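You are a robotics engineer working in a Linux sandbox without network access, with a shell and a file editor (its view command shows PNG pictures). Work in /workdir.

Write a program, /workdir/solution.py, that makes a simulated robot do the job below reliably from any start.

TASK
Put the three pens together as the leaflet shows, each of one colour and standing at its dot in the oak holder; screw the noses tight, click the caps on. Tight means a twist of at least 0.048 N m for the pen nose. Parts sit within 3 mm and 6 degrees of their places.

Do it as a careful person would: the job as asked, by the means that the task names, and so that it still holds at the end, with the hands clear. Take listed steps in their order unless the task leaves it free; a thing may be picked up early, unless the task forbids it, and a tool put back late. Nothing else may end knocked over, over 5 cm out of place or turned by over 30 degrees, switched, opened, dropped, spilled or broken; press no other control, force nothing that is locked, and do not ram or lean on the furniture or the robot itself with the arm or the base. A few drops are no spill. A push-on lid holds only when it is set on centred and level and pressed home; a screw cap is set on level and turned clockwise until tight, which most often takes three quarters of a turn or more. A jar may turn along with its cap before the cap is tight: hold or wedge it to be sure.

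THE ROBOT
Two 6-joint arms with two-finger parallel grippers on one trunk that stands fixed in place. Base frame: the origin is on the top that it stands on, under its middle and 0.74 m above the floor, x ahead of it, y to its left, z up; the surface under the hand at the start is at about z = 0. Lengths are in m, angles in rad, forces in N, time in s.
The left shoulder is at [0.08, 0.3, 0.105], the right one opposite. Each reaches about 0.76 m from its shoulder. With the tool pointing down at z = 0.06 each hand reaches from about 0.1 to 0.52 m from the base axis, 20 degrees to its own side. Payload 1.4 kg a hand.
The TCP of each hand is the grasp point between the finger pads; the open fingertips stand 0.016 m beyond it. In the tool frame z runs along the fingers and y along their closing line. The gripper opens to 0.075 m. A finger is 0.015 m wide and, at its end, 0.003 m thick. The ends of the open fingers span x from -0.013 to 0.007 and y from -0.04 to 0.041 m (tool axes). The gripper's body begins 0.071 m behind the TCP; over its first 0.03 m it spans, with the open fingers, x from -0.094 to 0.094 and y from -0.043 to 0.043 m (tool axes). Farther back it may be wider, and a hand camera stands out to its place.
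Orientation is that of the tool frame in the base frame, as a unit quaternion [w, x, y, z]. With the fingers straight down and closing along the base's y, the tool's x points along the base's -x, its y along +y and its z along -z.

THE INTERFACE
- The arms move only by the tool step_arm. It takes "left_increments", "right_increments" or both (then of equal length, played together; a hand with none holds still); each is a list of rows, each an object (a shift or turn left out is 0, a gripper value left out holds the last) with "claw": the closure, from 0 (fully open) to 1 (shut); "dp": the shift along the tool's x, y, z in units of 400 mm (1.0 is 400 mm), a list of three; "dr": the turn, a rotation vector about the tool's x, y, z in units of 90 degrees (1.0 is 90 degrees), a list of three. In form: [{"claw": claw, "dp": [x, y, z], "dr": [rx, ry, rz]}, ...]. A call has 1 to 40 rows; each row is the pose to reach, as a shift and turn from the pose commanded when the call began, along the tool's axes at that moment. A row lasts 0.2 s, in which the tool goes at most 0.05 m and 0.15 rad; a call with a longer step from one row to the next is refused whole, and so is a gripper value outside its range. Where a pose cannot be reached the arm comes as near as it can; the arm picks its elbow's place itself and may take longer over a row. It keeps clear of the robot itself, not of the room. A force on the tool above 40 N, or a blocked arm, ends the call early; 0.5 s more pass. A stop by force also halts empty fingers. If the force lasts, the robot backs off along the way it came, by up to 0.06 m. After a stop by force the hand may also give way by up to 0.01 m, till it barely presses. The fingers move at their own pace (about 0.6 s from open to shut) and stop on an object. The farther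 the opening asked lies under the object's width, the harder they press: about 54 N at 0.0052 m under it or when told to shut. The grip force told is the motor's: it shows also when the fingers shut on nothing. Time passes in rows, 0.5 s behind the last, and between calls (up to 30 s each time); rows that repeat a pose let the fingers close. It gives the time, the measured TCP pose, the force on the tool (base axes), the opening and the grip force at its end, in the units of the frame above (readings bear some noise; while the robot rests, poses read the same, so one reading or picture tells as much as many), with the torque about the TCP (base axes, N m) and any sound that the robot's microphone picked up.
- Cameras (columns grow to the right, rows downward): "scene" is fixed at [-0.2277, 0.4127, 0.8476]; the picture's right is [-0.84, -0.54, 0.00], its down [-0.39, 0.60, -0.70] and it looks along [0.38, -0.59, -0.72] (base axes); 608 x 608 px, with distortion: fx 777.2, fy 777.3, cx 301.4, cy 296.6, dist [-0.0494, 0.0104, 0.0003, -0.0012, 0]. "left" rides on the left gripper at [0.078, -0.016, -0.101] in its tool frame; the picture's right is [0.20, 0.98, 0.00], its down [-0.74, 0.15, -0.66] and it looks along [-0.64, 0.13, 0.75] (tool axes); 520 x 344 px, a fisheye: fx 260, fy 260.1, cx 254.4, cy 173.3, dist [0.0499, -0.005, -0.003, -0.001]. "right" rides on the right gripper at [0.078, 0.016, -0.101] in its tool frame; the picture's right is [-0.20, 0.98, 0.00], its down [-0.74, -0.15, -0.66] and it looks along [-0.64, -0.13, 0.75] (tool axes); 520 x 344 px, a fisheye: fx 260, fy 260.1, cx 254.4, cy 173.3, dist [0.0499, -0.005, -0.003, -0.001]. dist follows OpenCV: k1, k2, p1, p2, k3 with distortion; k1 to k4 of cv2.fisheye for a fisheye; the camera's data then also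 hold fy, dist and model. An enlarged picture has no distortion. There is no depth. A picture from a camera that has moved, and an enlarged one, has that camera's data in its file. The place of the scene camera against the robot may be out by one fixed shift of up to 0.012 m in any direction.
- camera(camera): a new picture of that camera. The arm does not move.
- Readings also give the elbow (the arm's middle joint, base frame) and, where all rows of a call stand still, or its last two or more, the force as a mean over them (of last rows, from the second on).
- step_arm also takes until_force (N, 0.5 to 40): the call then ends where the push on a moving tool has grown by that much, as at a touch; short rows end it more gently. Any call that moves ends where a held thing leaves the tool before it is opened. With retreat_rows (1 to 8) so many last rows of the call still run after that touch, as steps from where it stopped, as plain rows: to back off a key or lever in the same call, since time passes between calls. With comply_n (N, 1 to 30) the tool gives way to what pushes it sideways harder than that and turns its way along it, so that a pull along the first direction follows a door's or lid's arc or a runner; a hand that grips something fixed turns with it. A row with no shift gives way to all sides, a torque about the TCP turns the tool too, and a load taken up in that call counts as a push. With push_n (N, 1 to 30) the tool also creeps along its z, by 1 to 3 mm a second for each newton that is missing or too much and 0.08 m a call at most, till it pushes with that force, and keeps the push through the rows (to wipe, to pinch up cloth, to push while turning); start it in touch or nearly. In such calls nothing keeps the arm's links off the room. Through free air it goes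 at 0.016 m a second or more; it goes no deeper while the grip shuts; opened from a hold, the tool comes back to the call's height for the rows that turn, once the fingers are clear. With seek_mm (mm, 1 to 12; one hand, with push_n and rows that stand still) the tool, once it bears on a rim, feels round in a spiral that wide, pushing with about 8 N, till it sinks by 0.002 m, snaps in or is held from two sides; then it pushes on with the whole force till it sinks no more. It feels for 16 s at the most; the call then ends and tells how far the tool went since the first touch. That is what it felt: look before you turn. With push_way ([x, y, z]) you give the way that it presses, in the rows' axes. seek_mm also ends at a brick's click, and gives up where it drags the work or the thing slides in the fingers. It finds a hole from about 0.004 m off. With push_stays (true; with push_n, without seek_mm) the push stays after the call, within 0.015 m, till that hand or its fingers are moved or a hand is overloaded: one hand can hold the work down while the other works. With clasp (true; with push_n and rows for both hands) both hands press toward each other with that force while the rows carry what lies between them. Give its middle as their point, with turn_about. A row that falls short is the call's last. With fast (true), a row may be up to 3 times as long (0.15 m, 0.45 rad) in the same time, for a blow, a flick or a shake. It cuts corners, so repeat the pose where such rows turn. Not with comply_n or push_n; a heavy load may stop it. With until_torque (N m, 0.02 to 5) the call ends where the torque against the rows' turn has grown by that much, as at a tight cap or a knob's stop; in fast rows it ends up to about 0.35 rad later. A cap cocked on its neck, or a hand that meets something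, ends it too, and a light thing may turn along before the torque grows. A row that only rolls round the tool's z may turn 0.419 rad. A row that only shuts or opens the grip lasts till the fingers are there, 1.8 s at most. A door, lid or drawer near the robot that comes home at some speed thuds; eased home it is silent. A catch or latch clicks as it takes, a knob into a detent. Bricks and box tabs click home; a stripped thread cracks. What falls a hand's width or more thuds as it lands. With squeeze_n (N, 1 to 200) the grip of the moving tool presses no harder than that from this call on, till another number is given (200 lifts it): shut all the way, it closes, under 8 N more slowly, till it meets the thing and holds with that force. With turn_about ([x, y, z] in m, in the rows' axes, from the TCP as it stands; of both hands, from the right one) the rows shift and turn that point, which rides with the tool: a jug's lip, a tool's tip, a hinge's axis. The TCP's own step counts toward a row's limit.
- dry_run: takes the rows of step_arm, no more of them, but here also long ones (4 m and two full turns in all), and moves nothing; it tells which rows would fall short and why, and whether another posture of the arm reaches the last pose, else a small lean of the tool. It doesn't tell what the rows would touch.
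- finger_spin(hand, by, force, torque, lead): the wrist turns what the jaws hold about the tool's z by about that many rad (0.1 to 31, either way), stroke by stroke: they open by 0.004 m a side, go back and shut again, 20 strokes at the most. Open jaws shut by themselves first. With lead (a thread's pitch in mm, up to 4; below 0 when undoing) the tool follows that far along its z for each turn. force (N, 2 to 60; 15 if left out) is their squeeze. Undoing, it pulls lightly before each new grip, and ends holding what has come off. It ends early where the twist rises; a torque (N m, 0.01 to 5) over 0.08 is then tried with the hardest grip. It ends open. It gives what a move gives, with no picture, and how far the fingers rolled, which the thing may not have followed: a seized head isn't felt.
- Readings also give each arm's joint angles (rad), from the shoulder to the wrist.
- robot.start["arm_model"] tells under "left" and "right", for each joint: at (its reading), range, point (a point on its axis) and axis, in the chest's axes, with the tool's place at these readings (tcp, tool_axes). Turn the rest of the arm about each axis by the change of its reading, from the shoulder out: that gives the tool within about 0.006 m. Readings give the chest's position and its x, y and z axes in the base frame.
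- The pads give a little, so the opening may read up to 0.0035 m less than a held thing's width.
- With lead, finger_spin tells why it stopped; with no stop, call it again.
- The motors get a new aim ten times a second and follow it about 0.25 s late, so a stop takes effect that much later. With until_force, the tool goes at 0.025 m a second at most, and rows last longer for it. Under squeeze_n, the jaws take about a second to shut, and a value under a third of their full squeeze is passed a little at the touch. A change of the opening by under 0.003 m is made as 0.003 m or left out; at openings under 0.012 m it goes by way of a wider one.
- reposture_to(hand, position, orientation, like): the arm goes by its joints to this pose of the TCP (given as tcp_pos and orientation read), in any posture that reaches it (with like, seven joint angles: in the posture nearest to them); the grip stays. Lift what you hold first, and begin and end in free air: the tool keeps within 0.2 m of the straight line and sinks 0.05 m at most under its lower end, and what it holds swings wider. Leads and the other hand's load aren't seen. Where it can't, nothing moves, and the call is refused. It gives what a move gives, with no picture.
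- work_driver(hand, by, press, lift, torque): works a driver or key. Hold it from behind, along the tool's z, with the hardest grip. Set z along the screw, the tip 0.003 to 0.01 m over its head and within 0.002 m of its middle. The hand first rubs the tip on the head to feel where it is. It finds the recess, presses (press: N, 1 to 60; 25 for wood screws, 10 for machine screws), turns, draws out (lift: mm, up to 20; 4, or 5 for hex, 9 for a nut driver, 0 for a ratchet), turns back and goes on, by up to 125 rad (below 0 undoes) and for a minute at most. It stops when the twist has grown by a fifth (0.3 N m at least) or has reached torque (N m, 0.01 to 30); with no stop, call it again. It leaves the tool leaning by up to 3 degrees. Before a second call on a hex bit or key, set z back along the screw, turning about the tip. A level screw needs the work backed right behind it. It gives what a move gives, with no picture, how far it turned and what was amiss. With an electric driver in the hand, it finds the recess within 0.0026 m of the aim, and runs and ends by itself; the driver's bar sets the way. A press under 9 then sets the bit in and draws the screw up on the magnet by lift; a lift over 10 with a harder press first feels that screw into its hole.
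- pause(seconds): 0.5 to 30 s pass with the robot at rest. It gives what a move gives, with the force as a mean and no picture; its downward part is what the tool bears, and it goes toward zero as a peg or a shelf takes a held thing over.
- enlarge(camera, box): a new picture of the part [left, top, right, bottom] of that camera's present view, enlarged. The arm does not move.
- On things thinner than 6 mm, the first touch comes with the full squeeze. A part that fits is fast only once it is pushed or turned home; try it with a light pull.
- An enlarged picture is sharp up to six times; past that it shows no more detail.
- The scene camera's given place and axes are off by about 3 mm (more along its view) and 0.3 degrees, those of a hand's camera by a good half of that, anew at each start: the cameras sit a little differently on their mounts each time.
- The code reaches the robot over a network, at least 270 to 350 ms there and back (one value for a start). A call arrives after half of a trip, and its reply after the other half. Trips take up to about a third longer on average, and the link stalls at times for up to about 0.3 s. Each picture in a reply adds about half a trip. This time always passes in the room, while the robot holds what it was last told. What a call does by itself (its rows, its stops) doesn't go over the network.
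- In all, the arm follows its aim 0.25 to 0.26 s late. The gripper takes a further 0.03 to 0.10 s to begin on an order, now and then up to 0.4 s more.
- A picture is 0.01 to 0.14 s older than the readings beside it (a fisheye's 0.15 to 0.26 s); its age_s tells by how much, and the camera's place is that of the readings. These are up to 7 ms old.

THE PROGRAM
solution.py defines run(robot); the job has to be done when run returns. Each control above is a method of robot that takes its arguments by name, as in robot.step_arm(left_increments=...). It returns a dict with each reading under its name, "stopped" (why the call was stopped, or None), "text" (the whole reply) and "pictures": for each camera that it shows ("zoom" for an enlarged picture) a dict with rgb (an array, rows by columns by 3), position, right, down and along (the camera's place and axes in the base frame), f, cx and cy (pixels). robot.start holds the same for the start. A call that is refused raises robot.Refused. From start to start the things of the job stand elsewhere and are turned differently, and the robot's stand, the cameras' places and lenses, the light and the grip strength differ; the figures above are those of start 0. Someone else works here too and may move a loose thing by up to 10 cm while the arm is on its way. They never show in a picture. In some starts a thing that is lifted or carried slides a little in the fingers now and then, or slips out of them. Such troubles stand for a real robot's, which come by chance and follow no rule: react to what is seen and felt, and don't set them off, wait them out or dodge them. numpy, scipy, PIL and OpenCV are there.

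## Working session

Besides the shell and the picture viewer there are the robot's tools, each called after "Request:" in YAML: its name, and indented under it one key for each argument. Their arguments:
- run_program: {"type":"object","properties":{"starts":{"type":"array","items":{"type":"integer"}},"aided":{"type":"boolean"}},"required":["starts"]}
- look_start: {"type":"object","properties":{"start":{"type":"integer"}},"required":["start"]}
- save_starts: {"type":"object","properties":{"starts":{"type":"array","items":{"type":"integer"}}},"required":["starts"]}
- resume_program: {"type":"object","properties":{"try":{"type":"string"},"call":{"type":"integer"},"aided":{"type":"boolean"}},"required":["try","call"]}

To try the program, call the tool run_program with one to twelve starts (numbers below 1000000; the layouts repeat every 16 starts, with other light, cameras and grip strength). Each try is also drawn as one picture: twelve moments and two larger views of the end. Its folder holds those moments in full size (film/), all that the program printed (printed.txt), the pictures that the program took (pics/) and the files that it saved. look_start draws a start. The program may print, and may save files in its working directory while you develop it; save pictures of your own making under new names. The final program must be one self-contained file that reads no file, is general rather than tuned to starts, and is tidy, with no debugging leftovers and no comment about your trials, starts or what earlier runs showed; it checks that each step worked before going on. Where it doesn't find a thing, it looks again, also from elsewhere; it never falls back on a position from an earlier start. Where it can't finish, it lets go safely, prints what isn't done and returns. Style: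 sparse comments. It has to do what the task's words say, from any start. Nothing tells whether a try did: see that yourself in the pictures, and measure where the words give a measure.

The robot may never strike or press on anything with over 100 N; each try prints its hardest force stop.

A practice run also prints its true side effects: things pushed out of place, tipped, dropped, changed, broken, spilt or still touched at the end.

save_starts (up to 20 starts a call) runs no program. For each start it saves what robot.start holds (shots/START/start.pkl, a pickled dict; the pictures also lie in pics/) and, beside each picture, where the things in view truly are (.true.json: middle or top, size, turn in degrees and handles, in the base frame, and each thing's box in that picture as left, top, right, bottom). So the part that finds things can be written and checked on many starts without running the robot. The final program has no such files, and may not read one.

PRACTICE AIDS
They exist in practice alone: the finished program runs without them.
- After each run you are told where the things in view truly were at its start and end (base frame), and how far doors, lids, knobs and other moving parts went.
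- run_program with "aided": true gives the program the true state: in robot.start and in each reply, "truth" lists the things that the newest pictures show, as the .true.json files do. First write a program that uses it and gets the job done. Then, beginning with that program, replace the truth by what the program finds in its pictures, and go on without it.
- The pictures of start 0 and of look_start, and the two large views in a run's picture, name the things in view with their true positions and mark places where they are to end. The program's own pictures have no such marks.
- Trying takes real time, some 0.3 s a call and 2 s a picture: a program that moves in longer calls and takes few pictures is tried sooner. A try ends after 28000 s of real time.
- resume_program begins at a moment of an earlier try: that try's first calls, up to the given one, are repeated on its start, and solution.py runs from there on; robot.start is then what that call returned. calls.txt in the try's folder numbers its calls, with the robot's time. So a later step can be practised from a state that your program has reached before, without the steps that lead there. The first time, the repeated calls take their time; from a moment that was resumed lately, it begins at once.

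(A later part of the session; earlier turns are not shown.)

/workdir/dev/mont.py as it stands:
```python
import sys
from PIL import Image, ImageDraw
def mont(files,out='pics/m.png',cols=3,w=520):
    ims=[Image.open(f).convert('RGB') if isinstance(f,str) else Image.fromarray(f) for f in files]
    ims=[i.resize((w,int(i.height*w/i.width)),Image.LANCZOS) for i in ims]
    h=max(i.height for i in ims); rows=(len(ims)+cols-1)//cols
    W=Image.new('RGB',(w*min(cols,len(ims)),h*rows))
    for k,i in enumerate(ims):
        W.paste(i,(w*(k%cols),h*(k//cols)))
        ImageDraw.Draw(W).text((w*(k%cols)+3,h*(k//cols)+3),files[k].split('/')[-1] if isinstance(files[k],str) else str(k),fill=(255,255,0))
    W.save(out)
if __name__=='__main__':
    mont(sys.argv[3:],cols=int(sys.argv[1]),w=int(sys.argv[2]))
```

Request:
run_program:
  starts: [0]
  aided: true

```text
start 0: the program ran to its end; ended at 72 s after 42 calls; force stops 0; side effects: pn barrel green is still touched; picture: runs/033_start0/film.png
truly, at the start (base frame, m): pen barrel middle [0.217, 0.075, 0.043], turned -90.0 degrees; pen refill middle [0.153, 0.025, 0.057], turned -90.0 degrees; pen barrel middle [0.217, 0.025, 0.043], turned -90.0 degrees; pen refill middle [0.153, 0.075, 0.057], turned -90.0 degrees; pen barrel middle [0.217, 0.125, 0.043], turned -90.0 degrees; pen refill middle [0.153, 0.125, 0.057], turned -90.0 degrees; pen nose middle [0.153, -0.445, 0.03], turned -90.0 degrees; pen cap middle [0.218, -0.395, 0.042], turned -90.0 degrees; pen nose middle [0.153, -0.345, 0.03], turned -90.0 degrees; pen cap middle [0.218, -0.345, 0.042], turned -90.0 degrees; pen nose middle [0.153, -0.395, 0.03], turned -90.0 degrees; pen cap middle [0.218, -0.445, 0.042], turned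 -90.0 degrees; leaflet middle [0.341, -0.048, 0.133], turned -89.0 degrees; magazine file middle [0.475, -0.68, 0.155], turned -92.0 degrees
truly, at the end (base frame, m): pen barrel middle [0.217, 0.075, 0.043], turned -90.0 degrees; pen refill middle [0.153, 0.025, 0.057], turned -90.0 degrees; pen barrel middle [0.217, 0.025, 0.043], turned -90.0 degrees; pen refill middle [0.153, 0.075, 0.057], turned -90.0 degrees; pen barrel middle [0.195, -0.226, 0.083], turned 162.0 degrees; pen refill middle [0.153, 0.125, 0.057], turned -90.0 degrees; pen nose middle [0.153, -0.445, 0.03], turned -90.0 degrees; pen cap middle [0.218, -0.395, 0.042], turned -90.0 degrees; pen nose middle [0.153, -0.345, 0.03], turned -90.0 degrees; pen cap middle [0.218, -0.345, 0.042], turned -90.0 degrees; pen nose middle [0.153, -0.395, 0.03], turned -90.0 degrees; pen cap middle [0.218, -0.445, 0.042], turned -90.0 degrees; leaflet middle [0.341, -0.048, 0.133], turned -89.0 degrees
EXC Trouble('the green barrel does not show where it should')
```

```bash
cd /workdir; wc -l runs/033_start0/dbg.txt; head -90 runs/033_start0/dbg.txt | cut -c1-170; tail -22 runs/033_start0/dbg.txt | cut -c1-170
```

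```text
46 runs/033_start0/dbg.txt
0|0|   guess cap rack [ 0.17 -0.4 ] 0.831 598
3|6|   guess cap rack [ 0.19 -0.39] 0.552 402
3|6|   guess cap rack [ 0.18 -0.39] 0.729 423
6|14|   guess holder [ 0.19 -0.16] 1.0 203
9|18|   guess barrel rack [0.18 0.08] 0.845 420
12|21|   guess barrel rack [0.18 0.08] 0.812 380
12|21| arranged [ 0.   -0.19  0.32  0.3   0.2   1.67] [[ 184.24 -156.98    1.88]
 [ 182.34   78.42    1.44]
 [ 180.23 -396.18    1.6 ]] 1.082
12|21| CHECKPOINT 00 call 12
14|26| choice right 0.052 106.447 [0.21 0.13 0.14]
15|26| travel right [0.21 0.13 0.14] cost 0.011 11 top 0.163
17|31|   look right barrel rack True 0.803 188 [-2.15  0.05  0.   -0.68  0.26  0.26]
19|34|   look right barrel rack False 0.807 276 [-0.25  0.22 -1.45 -0.19  0.    0.  ]
23|40|   look right barrel rack False 0.784 268 [ 0.96 -0.84  0.06 -0.04  0.01 -0.18]
25|42|   look right barrel rack False 0.763 257 [ 0.1  -0.31  1.25  0.13 -0.02 -0.16]
27|46| shut green barrel 11.2 [-0.33  0.33  0.51]
28|46|   look right barrel rack False 0.798 210 [ 0.04  0.06 -0.45 -0.03  0.03 -0.05]
30|49| choice right 0.0 1.815 [ 0.19 -0.22  0.1 ]
31|49| travel right [ 0.19 -0.22  0.1 ] cost 0.034 34 top 0.19
33|58|   look right holder True 0.917 177 [ 2.21  2.34 -0.73  0.89 -0.9   0.82]
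34|58| choice left 0.2 -88.123 [ 0.19 -0.02  0.14]
35|58| travel left [ 0.19 -0.02  0.14] cost 0.032 32 top 0.208
37|68|   look left holder True 0.988 248 [ 0.6  14.91 -5.36  3.73  0.9   0.66]
39|70|   look right holder False 0.924 194 [ 0.41 -0.26 -0.15 -0.14 -0.1  -0.13]
41|70|   look left holder False 0.98 247 [ 0.02  0.05  0.01  0.01 -0.   -0.01]
42|70|     sight right green barrel 0.206 13 [-0.25  2.05] lean 0.071
42|70|     sight left green barrel 0.854 70 [1.92 1.22] lean -1.082
42|70| EXC Traceback (most recent call last):
  File "solution.py", line 1310, in devrun
    job.assemble()
    ~~~~~~~~~~~~^^
  File "solution.py", line 1223, in assemble
    {"nose": self.mount_nose, "cap": self.mount_cap}.get(part.kind, self.insert)(part, index)
    ~~~~~~~~~~~~~~~~~~~~~~~~~~~~~~~~~~~~~~~~~~~~~~~~~~~~~~~~~~~~~~~~~~~~~~~~~~~~^^^^^^^^^^^^^
  File "solution.py", line 1099, in insert
    self.align(index, barrel, 0.066, mouth + 0.008, 0.002, span=0.008)
    ~~~~~~~~~~^^^^^^^^^^^^^^^^^^^^^^^^^^^^^^^^^^^^^^^^^^^^^^^^^^^^^^^^
  File "solution.py", line 1030, in align
    bench.compare(target, height, span if attempt == 0 else 0.002)
    ~~~~~~~~~~~~~^^^^^^^^^^^^^^^^^^^^^^^^^^^^^^^^^^^^^^^^^^^^^^^^^
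  File "solution.py", line 815, in compare
    raise Trouble(f"the {thing} does not show where it should")
<run_path>.Trouble: the green barrel does not show where it should

42|70| real time 29.479 cpu 4.405
39|70|   look right holder False 0.924 194 [ 0.41 -0.26 -0.15 -0.14 -0.1  -0.13]
41|70|   look left holder False 0.98 247 [ 0.02  0.05  0.01  0.01 -0.   -0.01]
42|70|     sight right green barrel 0.206 13 [-0.25  2.05] lean 0.071
42|70|     sight left green barrel 0.854 70 [1.92 1.22] lean -1.082
42|70| EXC Traceback (most recent call last):
  File "solution.py", line 1310, in devrun
    job.assemble()
    ~~~~~~~~~~~~^^
  File "solution.py", line 1223, in assemble
    {"nose": self.mount_nose, "cap": self.mount_cap}.get(part.kind, self.insert)(part, index)
    ~~~~~~~~~~~~~~~~~~~~~~~~~~~~~~~~~~~~~~~~~~~~~~~~~~~~~~~~~~~~~~~~~~~~~~~~~~~~^^^^^^^^^^^^^
  File "solution.py", line 1099, in insert
    self.align(index, barrel, 0.066, mouth + 0.008, 0.002, span=0.008)
    ~~~~~~~~~~^^^^^^^^^^^^^^^^^^^^^^^^^^^^^^^^^^^^^^^^^^^^^^^^^^^^^^^^
  File "solution.py", line 1030, in align
    bench.compare(target, height, span if attempt == 0 else 0.002)
    ~~~~~~~~~~~~~^^^^^^^^^^^^^^^^^^^^^^^^^^^^^^^^^^^^^^^^^^^^^^^^^
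  File "solution.py", line 815, in compare
    raise Trouble(f"the {thing} does not show where it should")
<run_path>.Trouble: the green barrel does not show where it should

42|70| real time 29.479 cpu 4.405
```

```bash
cd /workdir; python3 dev/mont.py 3 520 runs/033_start0/ov* $(ls runs/033_start0/pics/*left.png | tail -1)
```

```text
(no output)
```

View /workdir/pics/m.png

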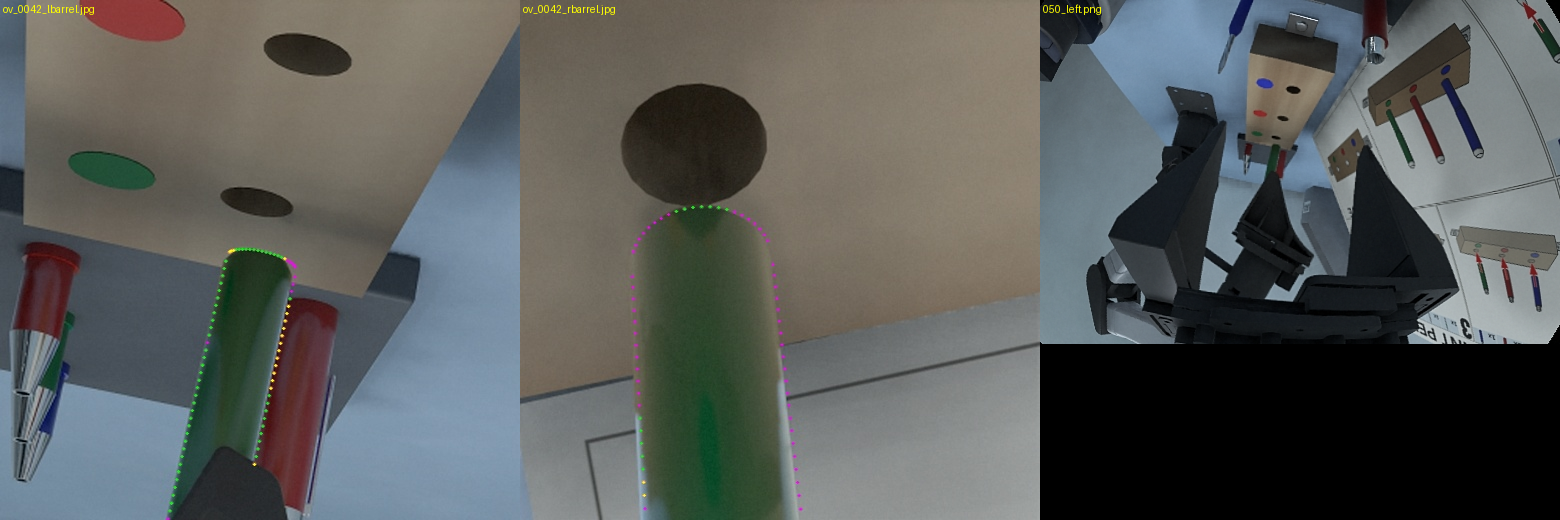

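```bash
cd /workdir && wc -l src/*.py dev/*.py && cat src/a_math.py src/b_vision.py src/c_things.py
```

```text
   121 src/a_math.py
   176 src/b_vision.py
   148 src/c_things.py
   183 src/d_arm.py
   237 src/e_bench.py
   359 src/f_job.py
    30 dev/arm0.py
    38 dev/base.py
    20 dev/e1.py
    28 dev/e2.py
    18 dev/e3.py
    15 dev/e4.py
    26 dev/e5.py
    23 dev/e6.py
    24 dev/fake.py
    79 dev/harness.py
    35 dev/kin.py
     6 dev/main.py
    13 dev/mont.py
    18 dev/off.py
    11 dev/t1.py
     8 dev/t2.py
    18 dev/t3.py
    54 dev/t4.py
    22 dev/t5.py
    21 dev/t6.py
   150 dev/v0.py
    97 dev/x1.py
    20 dev/x2.py
     8 dev/x3.py
    17 dev/x4.py
    91 dev/xlib.py
   105 dev/xlib2.py
  2219 total
"""Assemble three ballpoint pens in the oak holder: barrels, refills, noses, caps.

The joint readings are too rough for these fits, so the hand camera's true pose
is found by fitting the outlines of the holder, the racks and the parts.
"""
import itertools

import cv2
import numpy as np
from scipy.optimize import least_squares
from scipy.spatial.transform import Rotation

rad = np.radians
UP = np.array([0.0, 0.0, 1.0])


def rot(vector):
    return Rotation.from_rotvec(vector).as_matrix()


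def rotvec(matrix):
    return Rotation.from_matrix(matrix).as_rotvec()


def pose(R=np.eye(3), p=(0, 0, 0)):
    T = np.eye(4)
    T[:3, :3], T[:3, 3] = R, p
    return T


def shift(p):
    return pose(p=p)


def inv(T):
    return pose(T[:3, :3].T, -T[:3, :3].T @ T[:3, 3])


def apply(T, X):
    return np.asarray(X) @ T[:3, :3].T + T[:3, 3]


def unit(v):
    return v / (np.linalg.norm(v, axis=-1, keepdims=True) + 1e-12)


def nudge(x):
    return pose(rot(x[3:6]), x[:3])


def difference(A, B):
    return np.r_[A[:3, 3] - B[:3, 3], rotvec(A[:3, :3] @ B[:3, :3].T)]


def nearest_rotation(columns):
    U, _, V = np.linalg.svd(np.array(columns, float).T)
    return U @ V


def swing(a, b):
    """The shortest rotation that takes the unit vector a to b."""
    axis = np.cross(a, b)
    return rot(unit(axis) * np.arctan2(np.linalg.norm(axis), a @ b))


def tool(yaw, pitch, p=(0, 0, 0)):
    """Fingers down, camera facing along yaw, fingertips leaning ahead by pitch."""
    return pose(rot(UP * yaw) @ rot([0, -pitch, 0]) @ np.diag([-1.0, 1, -1]), p)


def heading(v):
    return np.arctan2(v[1], v[0])


def wrap(angle):
    return (angle + np.pi) % (2 * np.pi) - np.pi


class Trouble(Exception):
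    pass


class Kinematics:
    def __init__(self, start, side):
        model = start["arm_model"][side]
        used = [i for i, a in enumerate(model["axis"]) if np.linalg.norm(a) > 0.5]
        chest = pose(np.array(start["chest axes"]).T, start["chest position"])
        self.rest = np.array(model["at"])[used]
        self.limits = np.array(model["range"])[used]
        self.points = apply(chest, np.array(model["point"])[used])
        self.axes = unit(np.array(model["axis"])[used] @ chest[:3, :3].T)
        self.tcp = chest @ pose(nearest_rotation(model["tool_axes"]), model["tcp"])
        self.base = self.points[0] * [1, 1, 0]

    def chain(self, q):
        R, p, axes, points = np.eye(3), np.zeros(3), [], []
        for axis, point, turn in zip(self.axes, self.points, rot(self.axes * (q - self.rest)[:, None])):
            axes.append(R @ axis)
            points.append(R @ point + p)
            p = p + R @ (point - turn @ point)
            R = R @ turn
        return pose(R, p) @ self.tcp, np.array(axes), np.array(points)

    def forward(self, q):
        return self.chain(q)[0]

    def inverse(self, T, q=None):
        """Joint angles for T and their least margin to a limit (negative if out of reach)."""
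        if q is None:
            q = np.array([heading(T[:3, 3] - self.base) * self.axes[0, 2], 0.1, 1.8, 1.1, 1.57, 0.0])
        for _ in range(30):
            now, axes, points = self.chain(q)
            error = difference(T, now)
            if np.abs(error).max() < 1e-6:
                return q, min((q - self.limits[:, 0]).min(), (self.limits[:, 1] - q).min())
            J = np.vstack([np.cross(axes, now[:3, 3] - points).T, axes.T])
            step = np.linalg.solve(J.T @ J + 1e-7 * np.eye(6), J.T @ error)
            q = q + step * min(1, 0.5 / np.abs(step).max())
        return q, -1.0


class View:
    """A picture and its lens; T is the camera's pose as the robot reads it."""

    def __init__(self, picture):
        self.rgb = picture["rgb"].astype(np.float32)
        self.f = np.array([picture["f"], picture.get("fy", picture["f"])])
        self.c = np.array([picture["cx"], picture["cy"]])
        self.model, self.dist = picture.get("model"), picture.get("dist")
        self.T = pose(nearest_rotation([picture[k] for k in ("right", "down", "along")]), picture["position"])

    def pixels(self, X):
        r = np.hypot(X[..., 0], X[..., 1]) + 1e-12
        if self.model == "fisheye":
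            angle = np.arctan2(r, X[..., 2])
            scale = angle * np.polyval([*self.dist[::-1], 1], angle ** 2) / r
        else:
            scale = 1 / np.maximum(X[..., 2], 1e-3)
            if self.model:
                scale = scale * np.polyval([self.dist[1], self.dist[0], 1], (r * scale) ** 2)
        return X[..., :2] * scale[..., None] * self.f + self.c

    def rays(self, uv):
        xy = (np.asarray(uv, float) - self.c) / self.f
        want = np.linalg.norm(xy, axis=-1, keepdims=True)
        r = want
        if self.model == "fisheye":
            for _ in range(6):
                r = want / np.polyval([*self.dist[::-1], 1], r ** 2)
            return np.concatenate([unit(xy) * np.sin(r), np.cos(r)], -1)
        for _ in range(6 if self.model else 0):
            r = want / np.polyval([self.dist[1], self.dist[0], 1], r ** 2)
        return unit(np.concatenate([unit(xy) * r, np.ones_like(r)], -1))

    def shows(self, uv, border=4):
        return ((uv >= border) & (uv < np.array(self.rgb.shape[1::-1]) - 1 - border)).all(-1)

    def colours(self, uv):
        uv = uv.astype(np.float32)
        return cv2.remap(self.rgb, uv[..., 0], uv[..., 1], cv2.INTER_LINEAR, borderMode=cv2.BORDER_REPLICATE)


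def tint(rgb, kind):
    """How much each colour is of that kind."""
    r, g, b = np.moveaxis(rgb, -1, 0)
    total = r + g + b + 25
    if kind == "red":
        return (r - np.maximum(g, b)) / total
    if kind == "green":
        return 1.6 * (g - np.maximum(r, b)) / total
    if kind == "blue":
        return 1.15 * (b - np.maximum(r, g)) / total
    if kind == "oak":
        return (r - b) / 250
    return -0.4 * np.log(total)


class Outline:
    """Points on visible edges, each with its tangent, outward way and the look of its inner side."""

    def __init__(self):
        self.X, self.along, self.out = (np.zeros((0, 3)) for _ in range(3))
        self.kind = np.zeros(0, "U5")

    def add(self, X, along, out, kind):
        self.X = np.vstack([self.X, X])
        self.along = np.vstack([self.along, np.broadcast_to(along, X.shape)])
        self.out = np.vstack([self.out, np.broadcast_to(out, X.shape)])
        self.kind = np.r_[self.kind, np.broadcast_to(kind, len(X))]

    def line(self, P, Q, out, kind, count):
        P, Q = np.asarray(P, float), np.asarray(Q, float)
        self.add(P + (Q - P) * (np.arange(count)[:, None] + 0.5) / count, unit(Q - P), out, kind)

    def arc(self, centre, radius, middle, half, sign, kind, count):
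        a = middle + half * (2 * (np.arange(count) + 0.5) / count - 1)
        e = np.c_[np.cos(a), np.sin(a), 0 * a]
        self.add(np.asarray(centre) + radius * e, np.cross(UP, e), sign * e, kind)

    def normals(self, view, T):
        uv, along, out = (view.pixels(apply(T, self.X + 1e-4 * way)) for way in (0, self.along, self.out))
        normal = unit(along - uv)[:, ::-1] * [1, -1]
        return normal * np.sign(((out - uv) * normal).sum(1))[:, None]

    def join(self, other, T=np.eye(4), keep=slice(None)):
        R = T[:3, :3].T
        self.add(apply(T, other.X[keep]), other.along[keep] @ R, other.out[keep] @ R, other.kind[keep])
        return self


def find_edges(view, T, outline, reach):
    """Search across the outline, placed at T in the camera's frame, for its edges.

    Gives the points found, their pixels and normals, and how many were in view.
    """
    X = apply(T, outline.X)
    uv = view.pixels(X)
    seen = view.shows(uv) & (X[:, 2] > 0.02)
    if not seen.any():
        return np.zeros((0, 3)), np.zeros((0, 2)), np.zeros((0, 2)), 0
    X, uv, kinds = outline.X[seen], uv[seen], outline.kind[seen]
    normal = outline.normals(view, T)[seen]
    along = normal[:, ::-1] * [1, -1]
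    s = np.arange(-reach - 3, reach + 3.01, 0.5)
    line = uv[:, None] + normal[:, None] * s[:, None]
    profile = sum(view.colours(line + along[:, None] * k) for k in (-1, 0, 1)) / 3
    like = np.zeros(profile.shape[:2])
    for kind in set(kinds):
        like[kinds == kind] = tint(profile[kinds == kind], kind)
    drop = (like[:, 2:-10] + like[:, 4:-8] - like[:, 8:-4] - like[:, 10:-2]) / 2
    best = np.argmax(drop * (1 - 0.3 * (s[6:-6] / reach) ** 2), 1)
    rows = np.arange(len(X))
    window = profile[rows[:, None], best[:, None] + np.arange(13)]
    outer = window[:, -3:].mean(1)
    step = window[:, :3].mean(1) - outer
    mix = ((window[:, 2:-2] - outer[:, None]) * step[:, None]).sum(2) / ((step ** 2).sum(1)[:, None] + 1e-6)
    offset = s[best + 6] + (np.clip(mix, -0.3, 1.3).sum(1) - 4.5) / 2
    good = (drop[rows, best] > 0.06) & (np.linalg.norm(step, axis=1) > 12)
    return X[good], (uv + normal * offset[:, None])[good], normal[good], len(X)


def fit(views, T, outline_for, prior, reaches, zoom_gain=2):
    """Fit an object's pose T in the camera's frame to its edges.

    Gives the pose, the share of the outline in view that matches, and the number of matches.
    """
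    for reach in reaches:
        outline = outline_for(T)
        wide = [reach * (zoom_gain if reach > 2 and not v.model else 1) for v in views]
        found = [find_edges(v, T, outline, w) for v, w in zip(views, wide)]
        scale = np.concatenate([np.full(len(f[0]), max(0.5 if v.model else 1.2, w / 3)) for v, f, w in zip(views, found, wide)])

        def errors(U):
            misses = [((v.pixels(apply(U, X)) - uv) * n).sum(1) for v, (X, uv, n, _) in zip(views, found)]
            return np.r_[np.concatenate(misses) / scale, prior(U)]

        for _ in range(3):
            r = errors(T)
            J = np.array([errors(T @ nudge(d)) - r for d in 1e-6 * np.eye(6)]).T / 1e-6
            weight = np.ones(len(r))
            weight[:len(scale)] = (1 + r[:len(scale)] ** 2) ** -1.5
            T = T @ nudge(-np.linalg.solve(J.T @ (J * weight[:, None]), J.T @ (weight * r)))
    matches = int((np.abs(errors(T)[:len(scale)]) < 1.8).sum())
    return T, matches / max(1, sum(f[3] for f in found)), matches


def best_shift(view, T, outline, span):
    """The camera turn that moves a one-coloured outline, by up to span, onto its edges."""
    X = apply(T, outline.X)
    uv, normal = view.pixels(X), outline.normals(view, T)
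    reach = span * view.f[0] / np.linalg.norm(X.mean(0))
    like = cv2.GaussianBlur(np.clip(tint(view.rgb, outline.kind[0]), 0, 0.25), (0, 0), 1.5)
    steps = np.linspace(-reach, reach, 2 * int(reach / 1.5) + 3)
    shifts = np.stack(np.meshgrid(steps, steps), -1).reshape(-1, 2)
    inner, outer = ((uv + 3 * side * normal + shifts[:, None]).astype(np.float32) for side in (-1, 1))
    drop = cv2.remap(like, inner, None, cv2.INTER_LINEAR) - cv2.remap(like, outer, None, cv2.INTER_LINEAR)
    best = shifts[np.argmax(drop.mean(1) * (1 - 0.1 * (shifts ** 2).sum(1) / reach ** 2))]
    return pose(swing(*view.rays([uv.mean(0), uv.mean(0) + best])))


def best_turn(view, marks, span, roll=0.0):
    """The camera turn, within span, that puts the coloured marks (camera frame) on their colours."""
    maps = {}
    for kind in {kind for _, kind in marks}:
        mask = cv2.dilate(np.clip((tint(view.rgb, kind) - 0.15) * 8, 0, 1), np.ones((3, 3)))
        maps[kind] = cv2.GaussianBlur(mask, (0, 0), 2.5)
    steps = np.arange(-span, span + 1e-6, rad(0.6))
    grid = np.array(np.meshgrid(steps, steps, np.linspace(-roll, roll, 5 if roll else 1))).reshape(3, -1).T
    turns = rot(grid)
    score = -20 * (grid ** 2).sum(1)
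    for X, kind in marks:
        uv = np.round(view.pixels(turns @ X)).astype(int)
        seen = view.shows(uv, 0)
        score[seen] += maps[kind][uv[seen, 1], uv[seen, 0]]
    return pose(turns[np.argmax(score)])




COLOURS = ("red", "green", "blue")

# Per kind, from its lower end: the coloured cylinders (radius, from, to) and the rims that
# bound the colour (radius, height, colour inside or outside, visible angles from the near side).
SHAPES = {
    "barrel": dict(length=0.076, grip=0.056, sides=[(0.00645, 0, 0.066)],
                   rims=[(0.00645, 0, 1, 0, 1.3), (0.0048, 0.066, -1, 0, 1.4), (0.00645, 0.066, 1, 1.3, 2.1)]),
    "refill": dict(length=0.104, grip=0.076, sides=[(0.00286, 0.050, 0.079)],
                   rims=[(0.00286, 0.050, 1, 0, 1.3), (0.0013, 0.084, -1, 0, 0.6)]),
    "nose": dict(length=0.036, grip=0.022, sides=[(0.00705, 0, 0.003), (0.00603, 0.003, 0.022)],
                 rims=[(0.00705, 0, 1, 0, 1.4), (0.00705, 0.003, 1, 1.3, 1.9), (0.00603, 0.022, -1, 0, 1.1)]),
    "cap": dict(length=0.059, grip=0.040, sides=[(0.0077, 0, 0.052)],
                rims=[(0.0077, 0, 1, 0, 1.3), (0.0077, 0.052, -1, 0, 1.1)]),
}
# Heights of the parts' lower ends in a finished pen in the holder.
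SEATS = {"barrel": 0.006, "refill": 0.010, "nose": 0.072, "cap": 0.075}
HOLE_RADIUS = 0.00666
DOT_RADIUS = 0.008

# Per fixture: half its depth and length, its height, the spacing along its rows,
# and for each row its offset and the height on which it stands.
FIXTURES = {
    "holder": dict(half=(0.035, 0.105), top=0.0345, pitch=0.065, rows={"dot": (-0.019, 0.0345)}),
    "barrel rack": dict(half=(0.055, 0.070), top=0.028, pitch=0.050,
                        rows={"barrel": (0.032, 0.005), "refill": (-0.032, 0.005)}),
    "cap rack": dict(half=(0.0548, 0.0697), top=0.012, pitch=0.050,
                     rows={"cap": (0.032, 0.012), "nose": (-0.032, 0.012)}),
}
HOLE_OFFSET = 0.008


class Fixture:
    """The holder or a rack; colours gives for each of its rows the colours in their order."""

    def __init__(self, name, T=np.eye(4), colours=None):
        self.name, self.T, self.colours = name, T, colours
        self.half, self.top, self.pitch, self.rows = FIXTURES[name].values()

    def place(self, row, index):
        x, z = self.rows.get(row, (HOLE_OFFSET, self.top))
        return np.array([x, (index - 1) * self.pitch, z])

    def colour_height(self, row):
        if row not in SHAPES:
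            return self.top
        foot, sides = self.rows[row][1], SHAPES[row]["sides"]
        return (max(self.top, foot + sides[0][1]) + foot + sides[-1][2]) / 2

    def stock(self):
        return [Part(row, colour, self.T @ shift(self.place(row, index)), self)
                for row in self.rows if row in SHAPES for index, colour in enumerate(self.colours[row])]

    def corners(self):
        return np.array([[-1, -1, 0], [1, -1, 0], [1, 1, 0], [-1, 1, 0]]) * [*self.half, 0] + UP * self.top

    def outline(self, eye):
        outline = Outline()
        for P, Q in zip(self.corners(), np.roll(self.corners(), -1, 0)):
            along = unit(Q - P)
            out = np.cross(along, UP)
            kind = "oak" if self.name == "holder" else "dark"
            down = UP * self.top * (kind == "dark" and (eye - P) @ out > 0)
            count = int(np.linalg.norm(Q - P) / 0.004)
            outline.line(P + 0.004 * along - down, Q - 0.004 * along - down, out, kind, count)
        for index, colour in enumerate(self.colours.get("dot", ())):
            outline.arc(self.place("dot", index), DOT_RADIUS, 0, np.pi, 1, colour, 20)
            outline.arc(self.place("hole", index), HOLE_RADIUS, 0, np.pi, 1, "dark", 20)
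        return outline

    def marks(self):
        return [(apply(self.T, self.place("dot", i)), c) for i, c in enumerate(self.colours.get("dot", ()))] * 3

    def solid(self):
        """Points (x, y, z, radius) that stand for it in clearance checks."""
        x, y = np.meshgrid(np.linspace(-1, 1, 9) * self.half[0], np.linspace(-1, 1, 15) * self.half[1])
        return np.c_[apply(self.T, np.c_[x.ravel(), y.ravel(), np.full(x.size, self.top)]), np.zeros(x.size)]


class Part:
    """T is the pose of its lower end, with z up its axis; shown is the stretch of it that is bare."""

    def __init__(self, kind, colour, T, fixture):
        self.kind, self.colour, self.T, self.fixture = kind, colour, T, fixture
        self.length, self.grip, self.sides, self.rims = SHAPES[kind].values()
        self.radius, self.band = self.sides[-1][0], (self.sides[0][1], self.sides[-1][2])
        self.shown = [max(0.0, fixture.top - T[2, 3]), self.length]

    def __str__(self):
        return f"{self.colour} {self.kind}"

    def at(self, height):
        return apply(self.T, UP * height)

    def outline(self, eye):
        outline = Outline()
        toward = heading(eye)
        for radius, low, high in self.sides:
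            edge = np.arccos(min(1, radius / np.hypot(*eye[:2])))
            low, high = max(low, self.shown[0]) + 0.0005, min(high, self.shown[1]) - 0.0005
            for angle in (toward - edge, toward + edge) if high > low else ():
                e = np.array([np.cos(angle), np.sin(angle), 0])
                outline.line(radius * e + UP * low, radius * e + UP * high, e, self.colour, 2 + int((high - low) / 0.0015))
        for radius, z, sign, first, last in self.rims:
            for side in (-1, 1) if self.shown[0] <= z <= self.shown[1] else ():
                count = 1 + int(radius * (last - first) / 0.0008)
                outline.arc(UP * z, radius, toward + side * (first + last) / 2, (last - first) / 2, sign, self.colour, count)
        return outline

    def marks(self):
        low, high = max(self.band[0], self.shown[0]), min(self.band[1], self.shown[1])
        return [(self.at(z), self.colour) for z in np.linspace(low, high, 5)[1:-1] if high > low]

    def solid(self):
        heights = np.linspace(0.7 * self.radius, self.length - 0.7 * self.radius, 14)
        return np.c_[self.at(heights[:, None]), np.full(14, self.radius)]

    def hides(self, eye, X):
        """Whether the part stands between the eye and each of the points."""
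        eye, X = apply(inv(self.T), eye), apply(inv(self.T), X)
        way = X - eye
        t = np.clip(-(way[:, :2] @ eye[:2]) / ((way[:, :2] ** 2).sum(1) + 1e-12), 0, 1)
        ends = np.sort((np.array(self.shown) - eye[2]) / (way[:, 2:] + 1e-12), 1)
        t = np.clip(t, ends[:, 0], ends[:, 1])
        off = np.linalg.norm(eye[:2] + t[:, None] * way[:, :2], axis=1)
        return (off < self.radius + 0.001) & (t > 0) & (t < 1 - 1e-3)


def gripper_distance(P, gap):
    """About how far points (tool frame) lie from the fingers, their carriage and the wrist."""
    x, y, z = P[..., 0], np.abs(P[..., 1]), P[..., 2]
    back = np.interp(z, [-0.05, -0.04, -0.02, 0, 0.016], [-0.1, -0.066, -0.041, -0.023, -0.009])
    thick = np.interp(z, [-0.05, -0.01, 0.016], [0.034, 0.009, 0.003])
    finger = np.maximum.reduce([0.75 * (back - x), x - 0.006, gap / 2 - y, y - gap / 2 - thick, z - 0.016, -0.06 - z])
    body = np.maximum.reduce([-0.1 - x, x - 0.01, y - max(0.045, gap / 2 + 0.034), z + 0.055, -0.1 - z])
    wrist = np.maximum.reduce([np.hypot(x + 0.044, y) - 0.032, z + 0.075, -0.24 - z])
    return np.minimum.reduce([finger, body, wrist])


def gripper_solid(gap, camera):
    """Points (x, y, z, radius) in the tool frame on the hand's outer corners and its camera."""
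    wide = max(0.045, gap / 2 + 0.034)
    side = np.array([[0, gap / 2 + 0.002, 0.014, 0.003], [-0.02, gap / 2 + 0.006, 0, 0.003],
                     [-0.06, gap / 2 + 0.02, -0.04, 0.005], [-0.097, wide - 0.003, -0.055, 0.003],
                     [-0.097, wide - 0.003, -0.095, 0.003], [0.005, wide - 0.003, -0.055, 0.003]])
    middle = [[-0.097, 0, -0.055, 0.003], [-0.044, 0, -0.13, 0.035], [-0.044, 0, -0.2, 0.04], [*camera, 0.03]]
    return np.vstack([side, side * [1, -1, 1, 1], middle])
```

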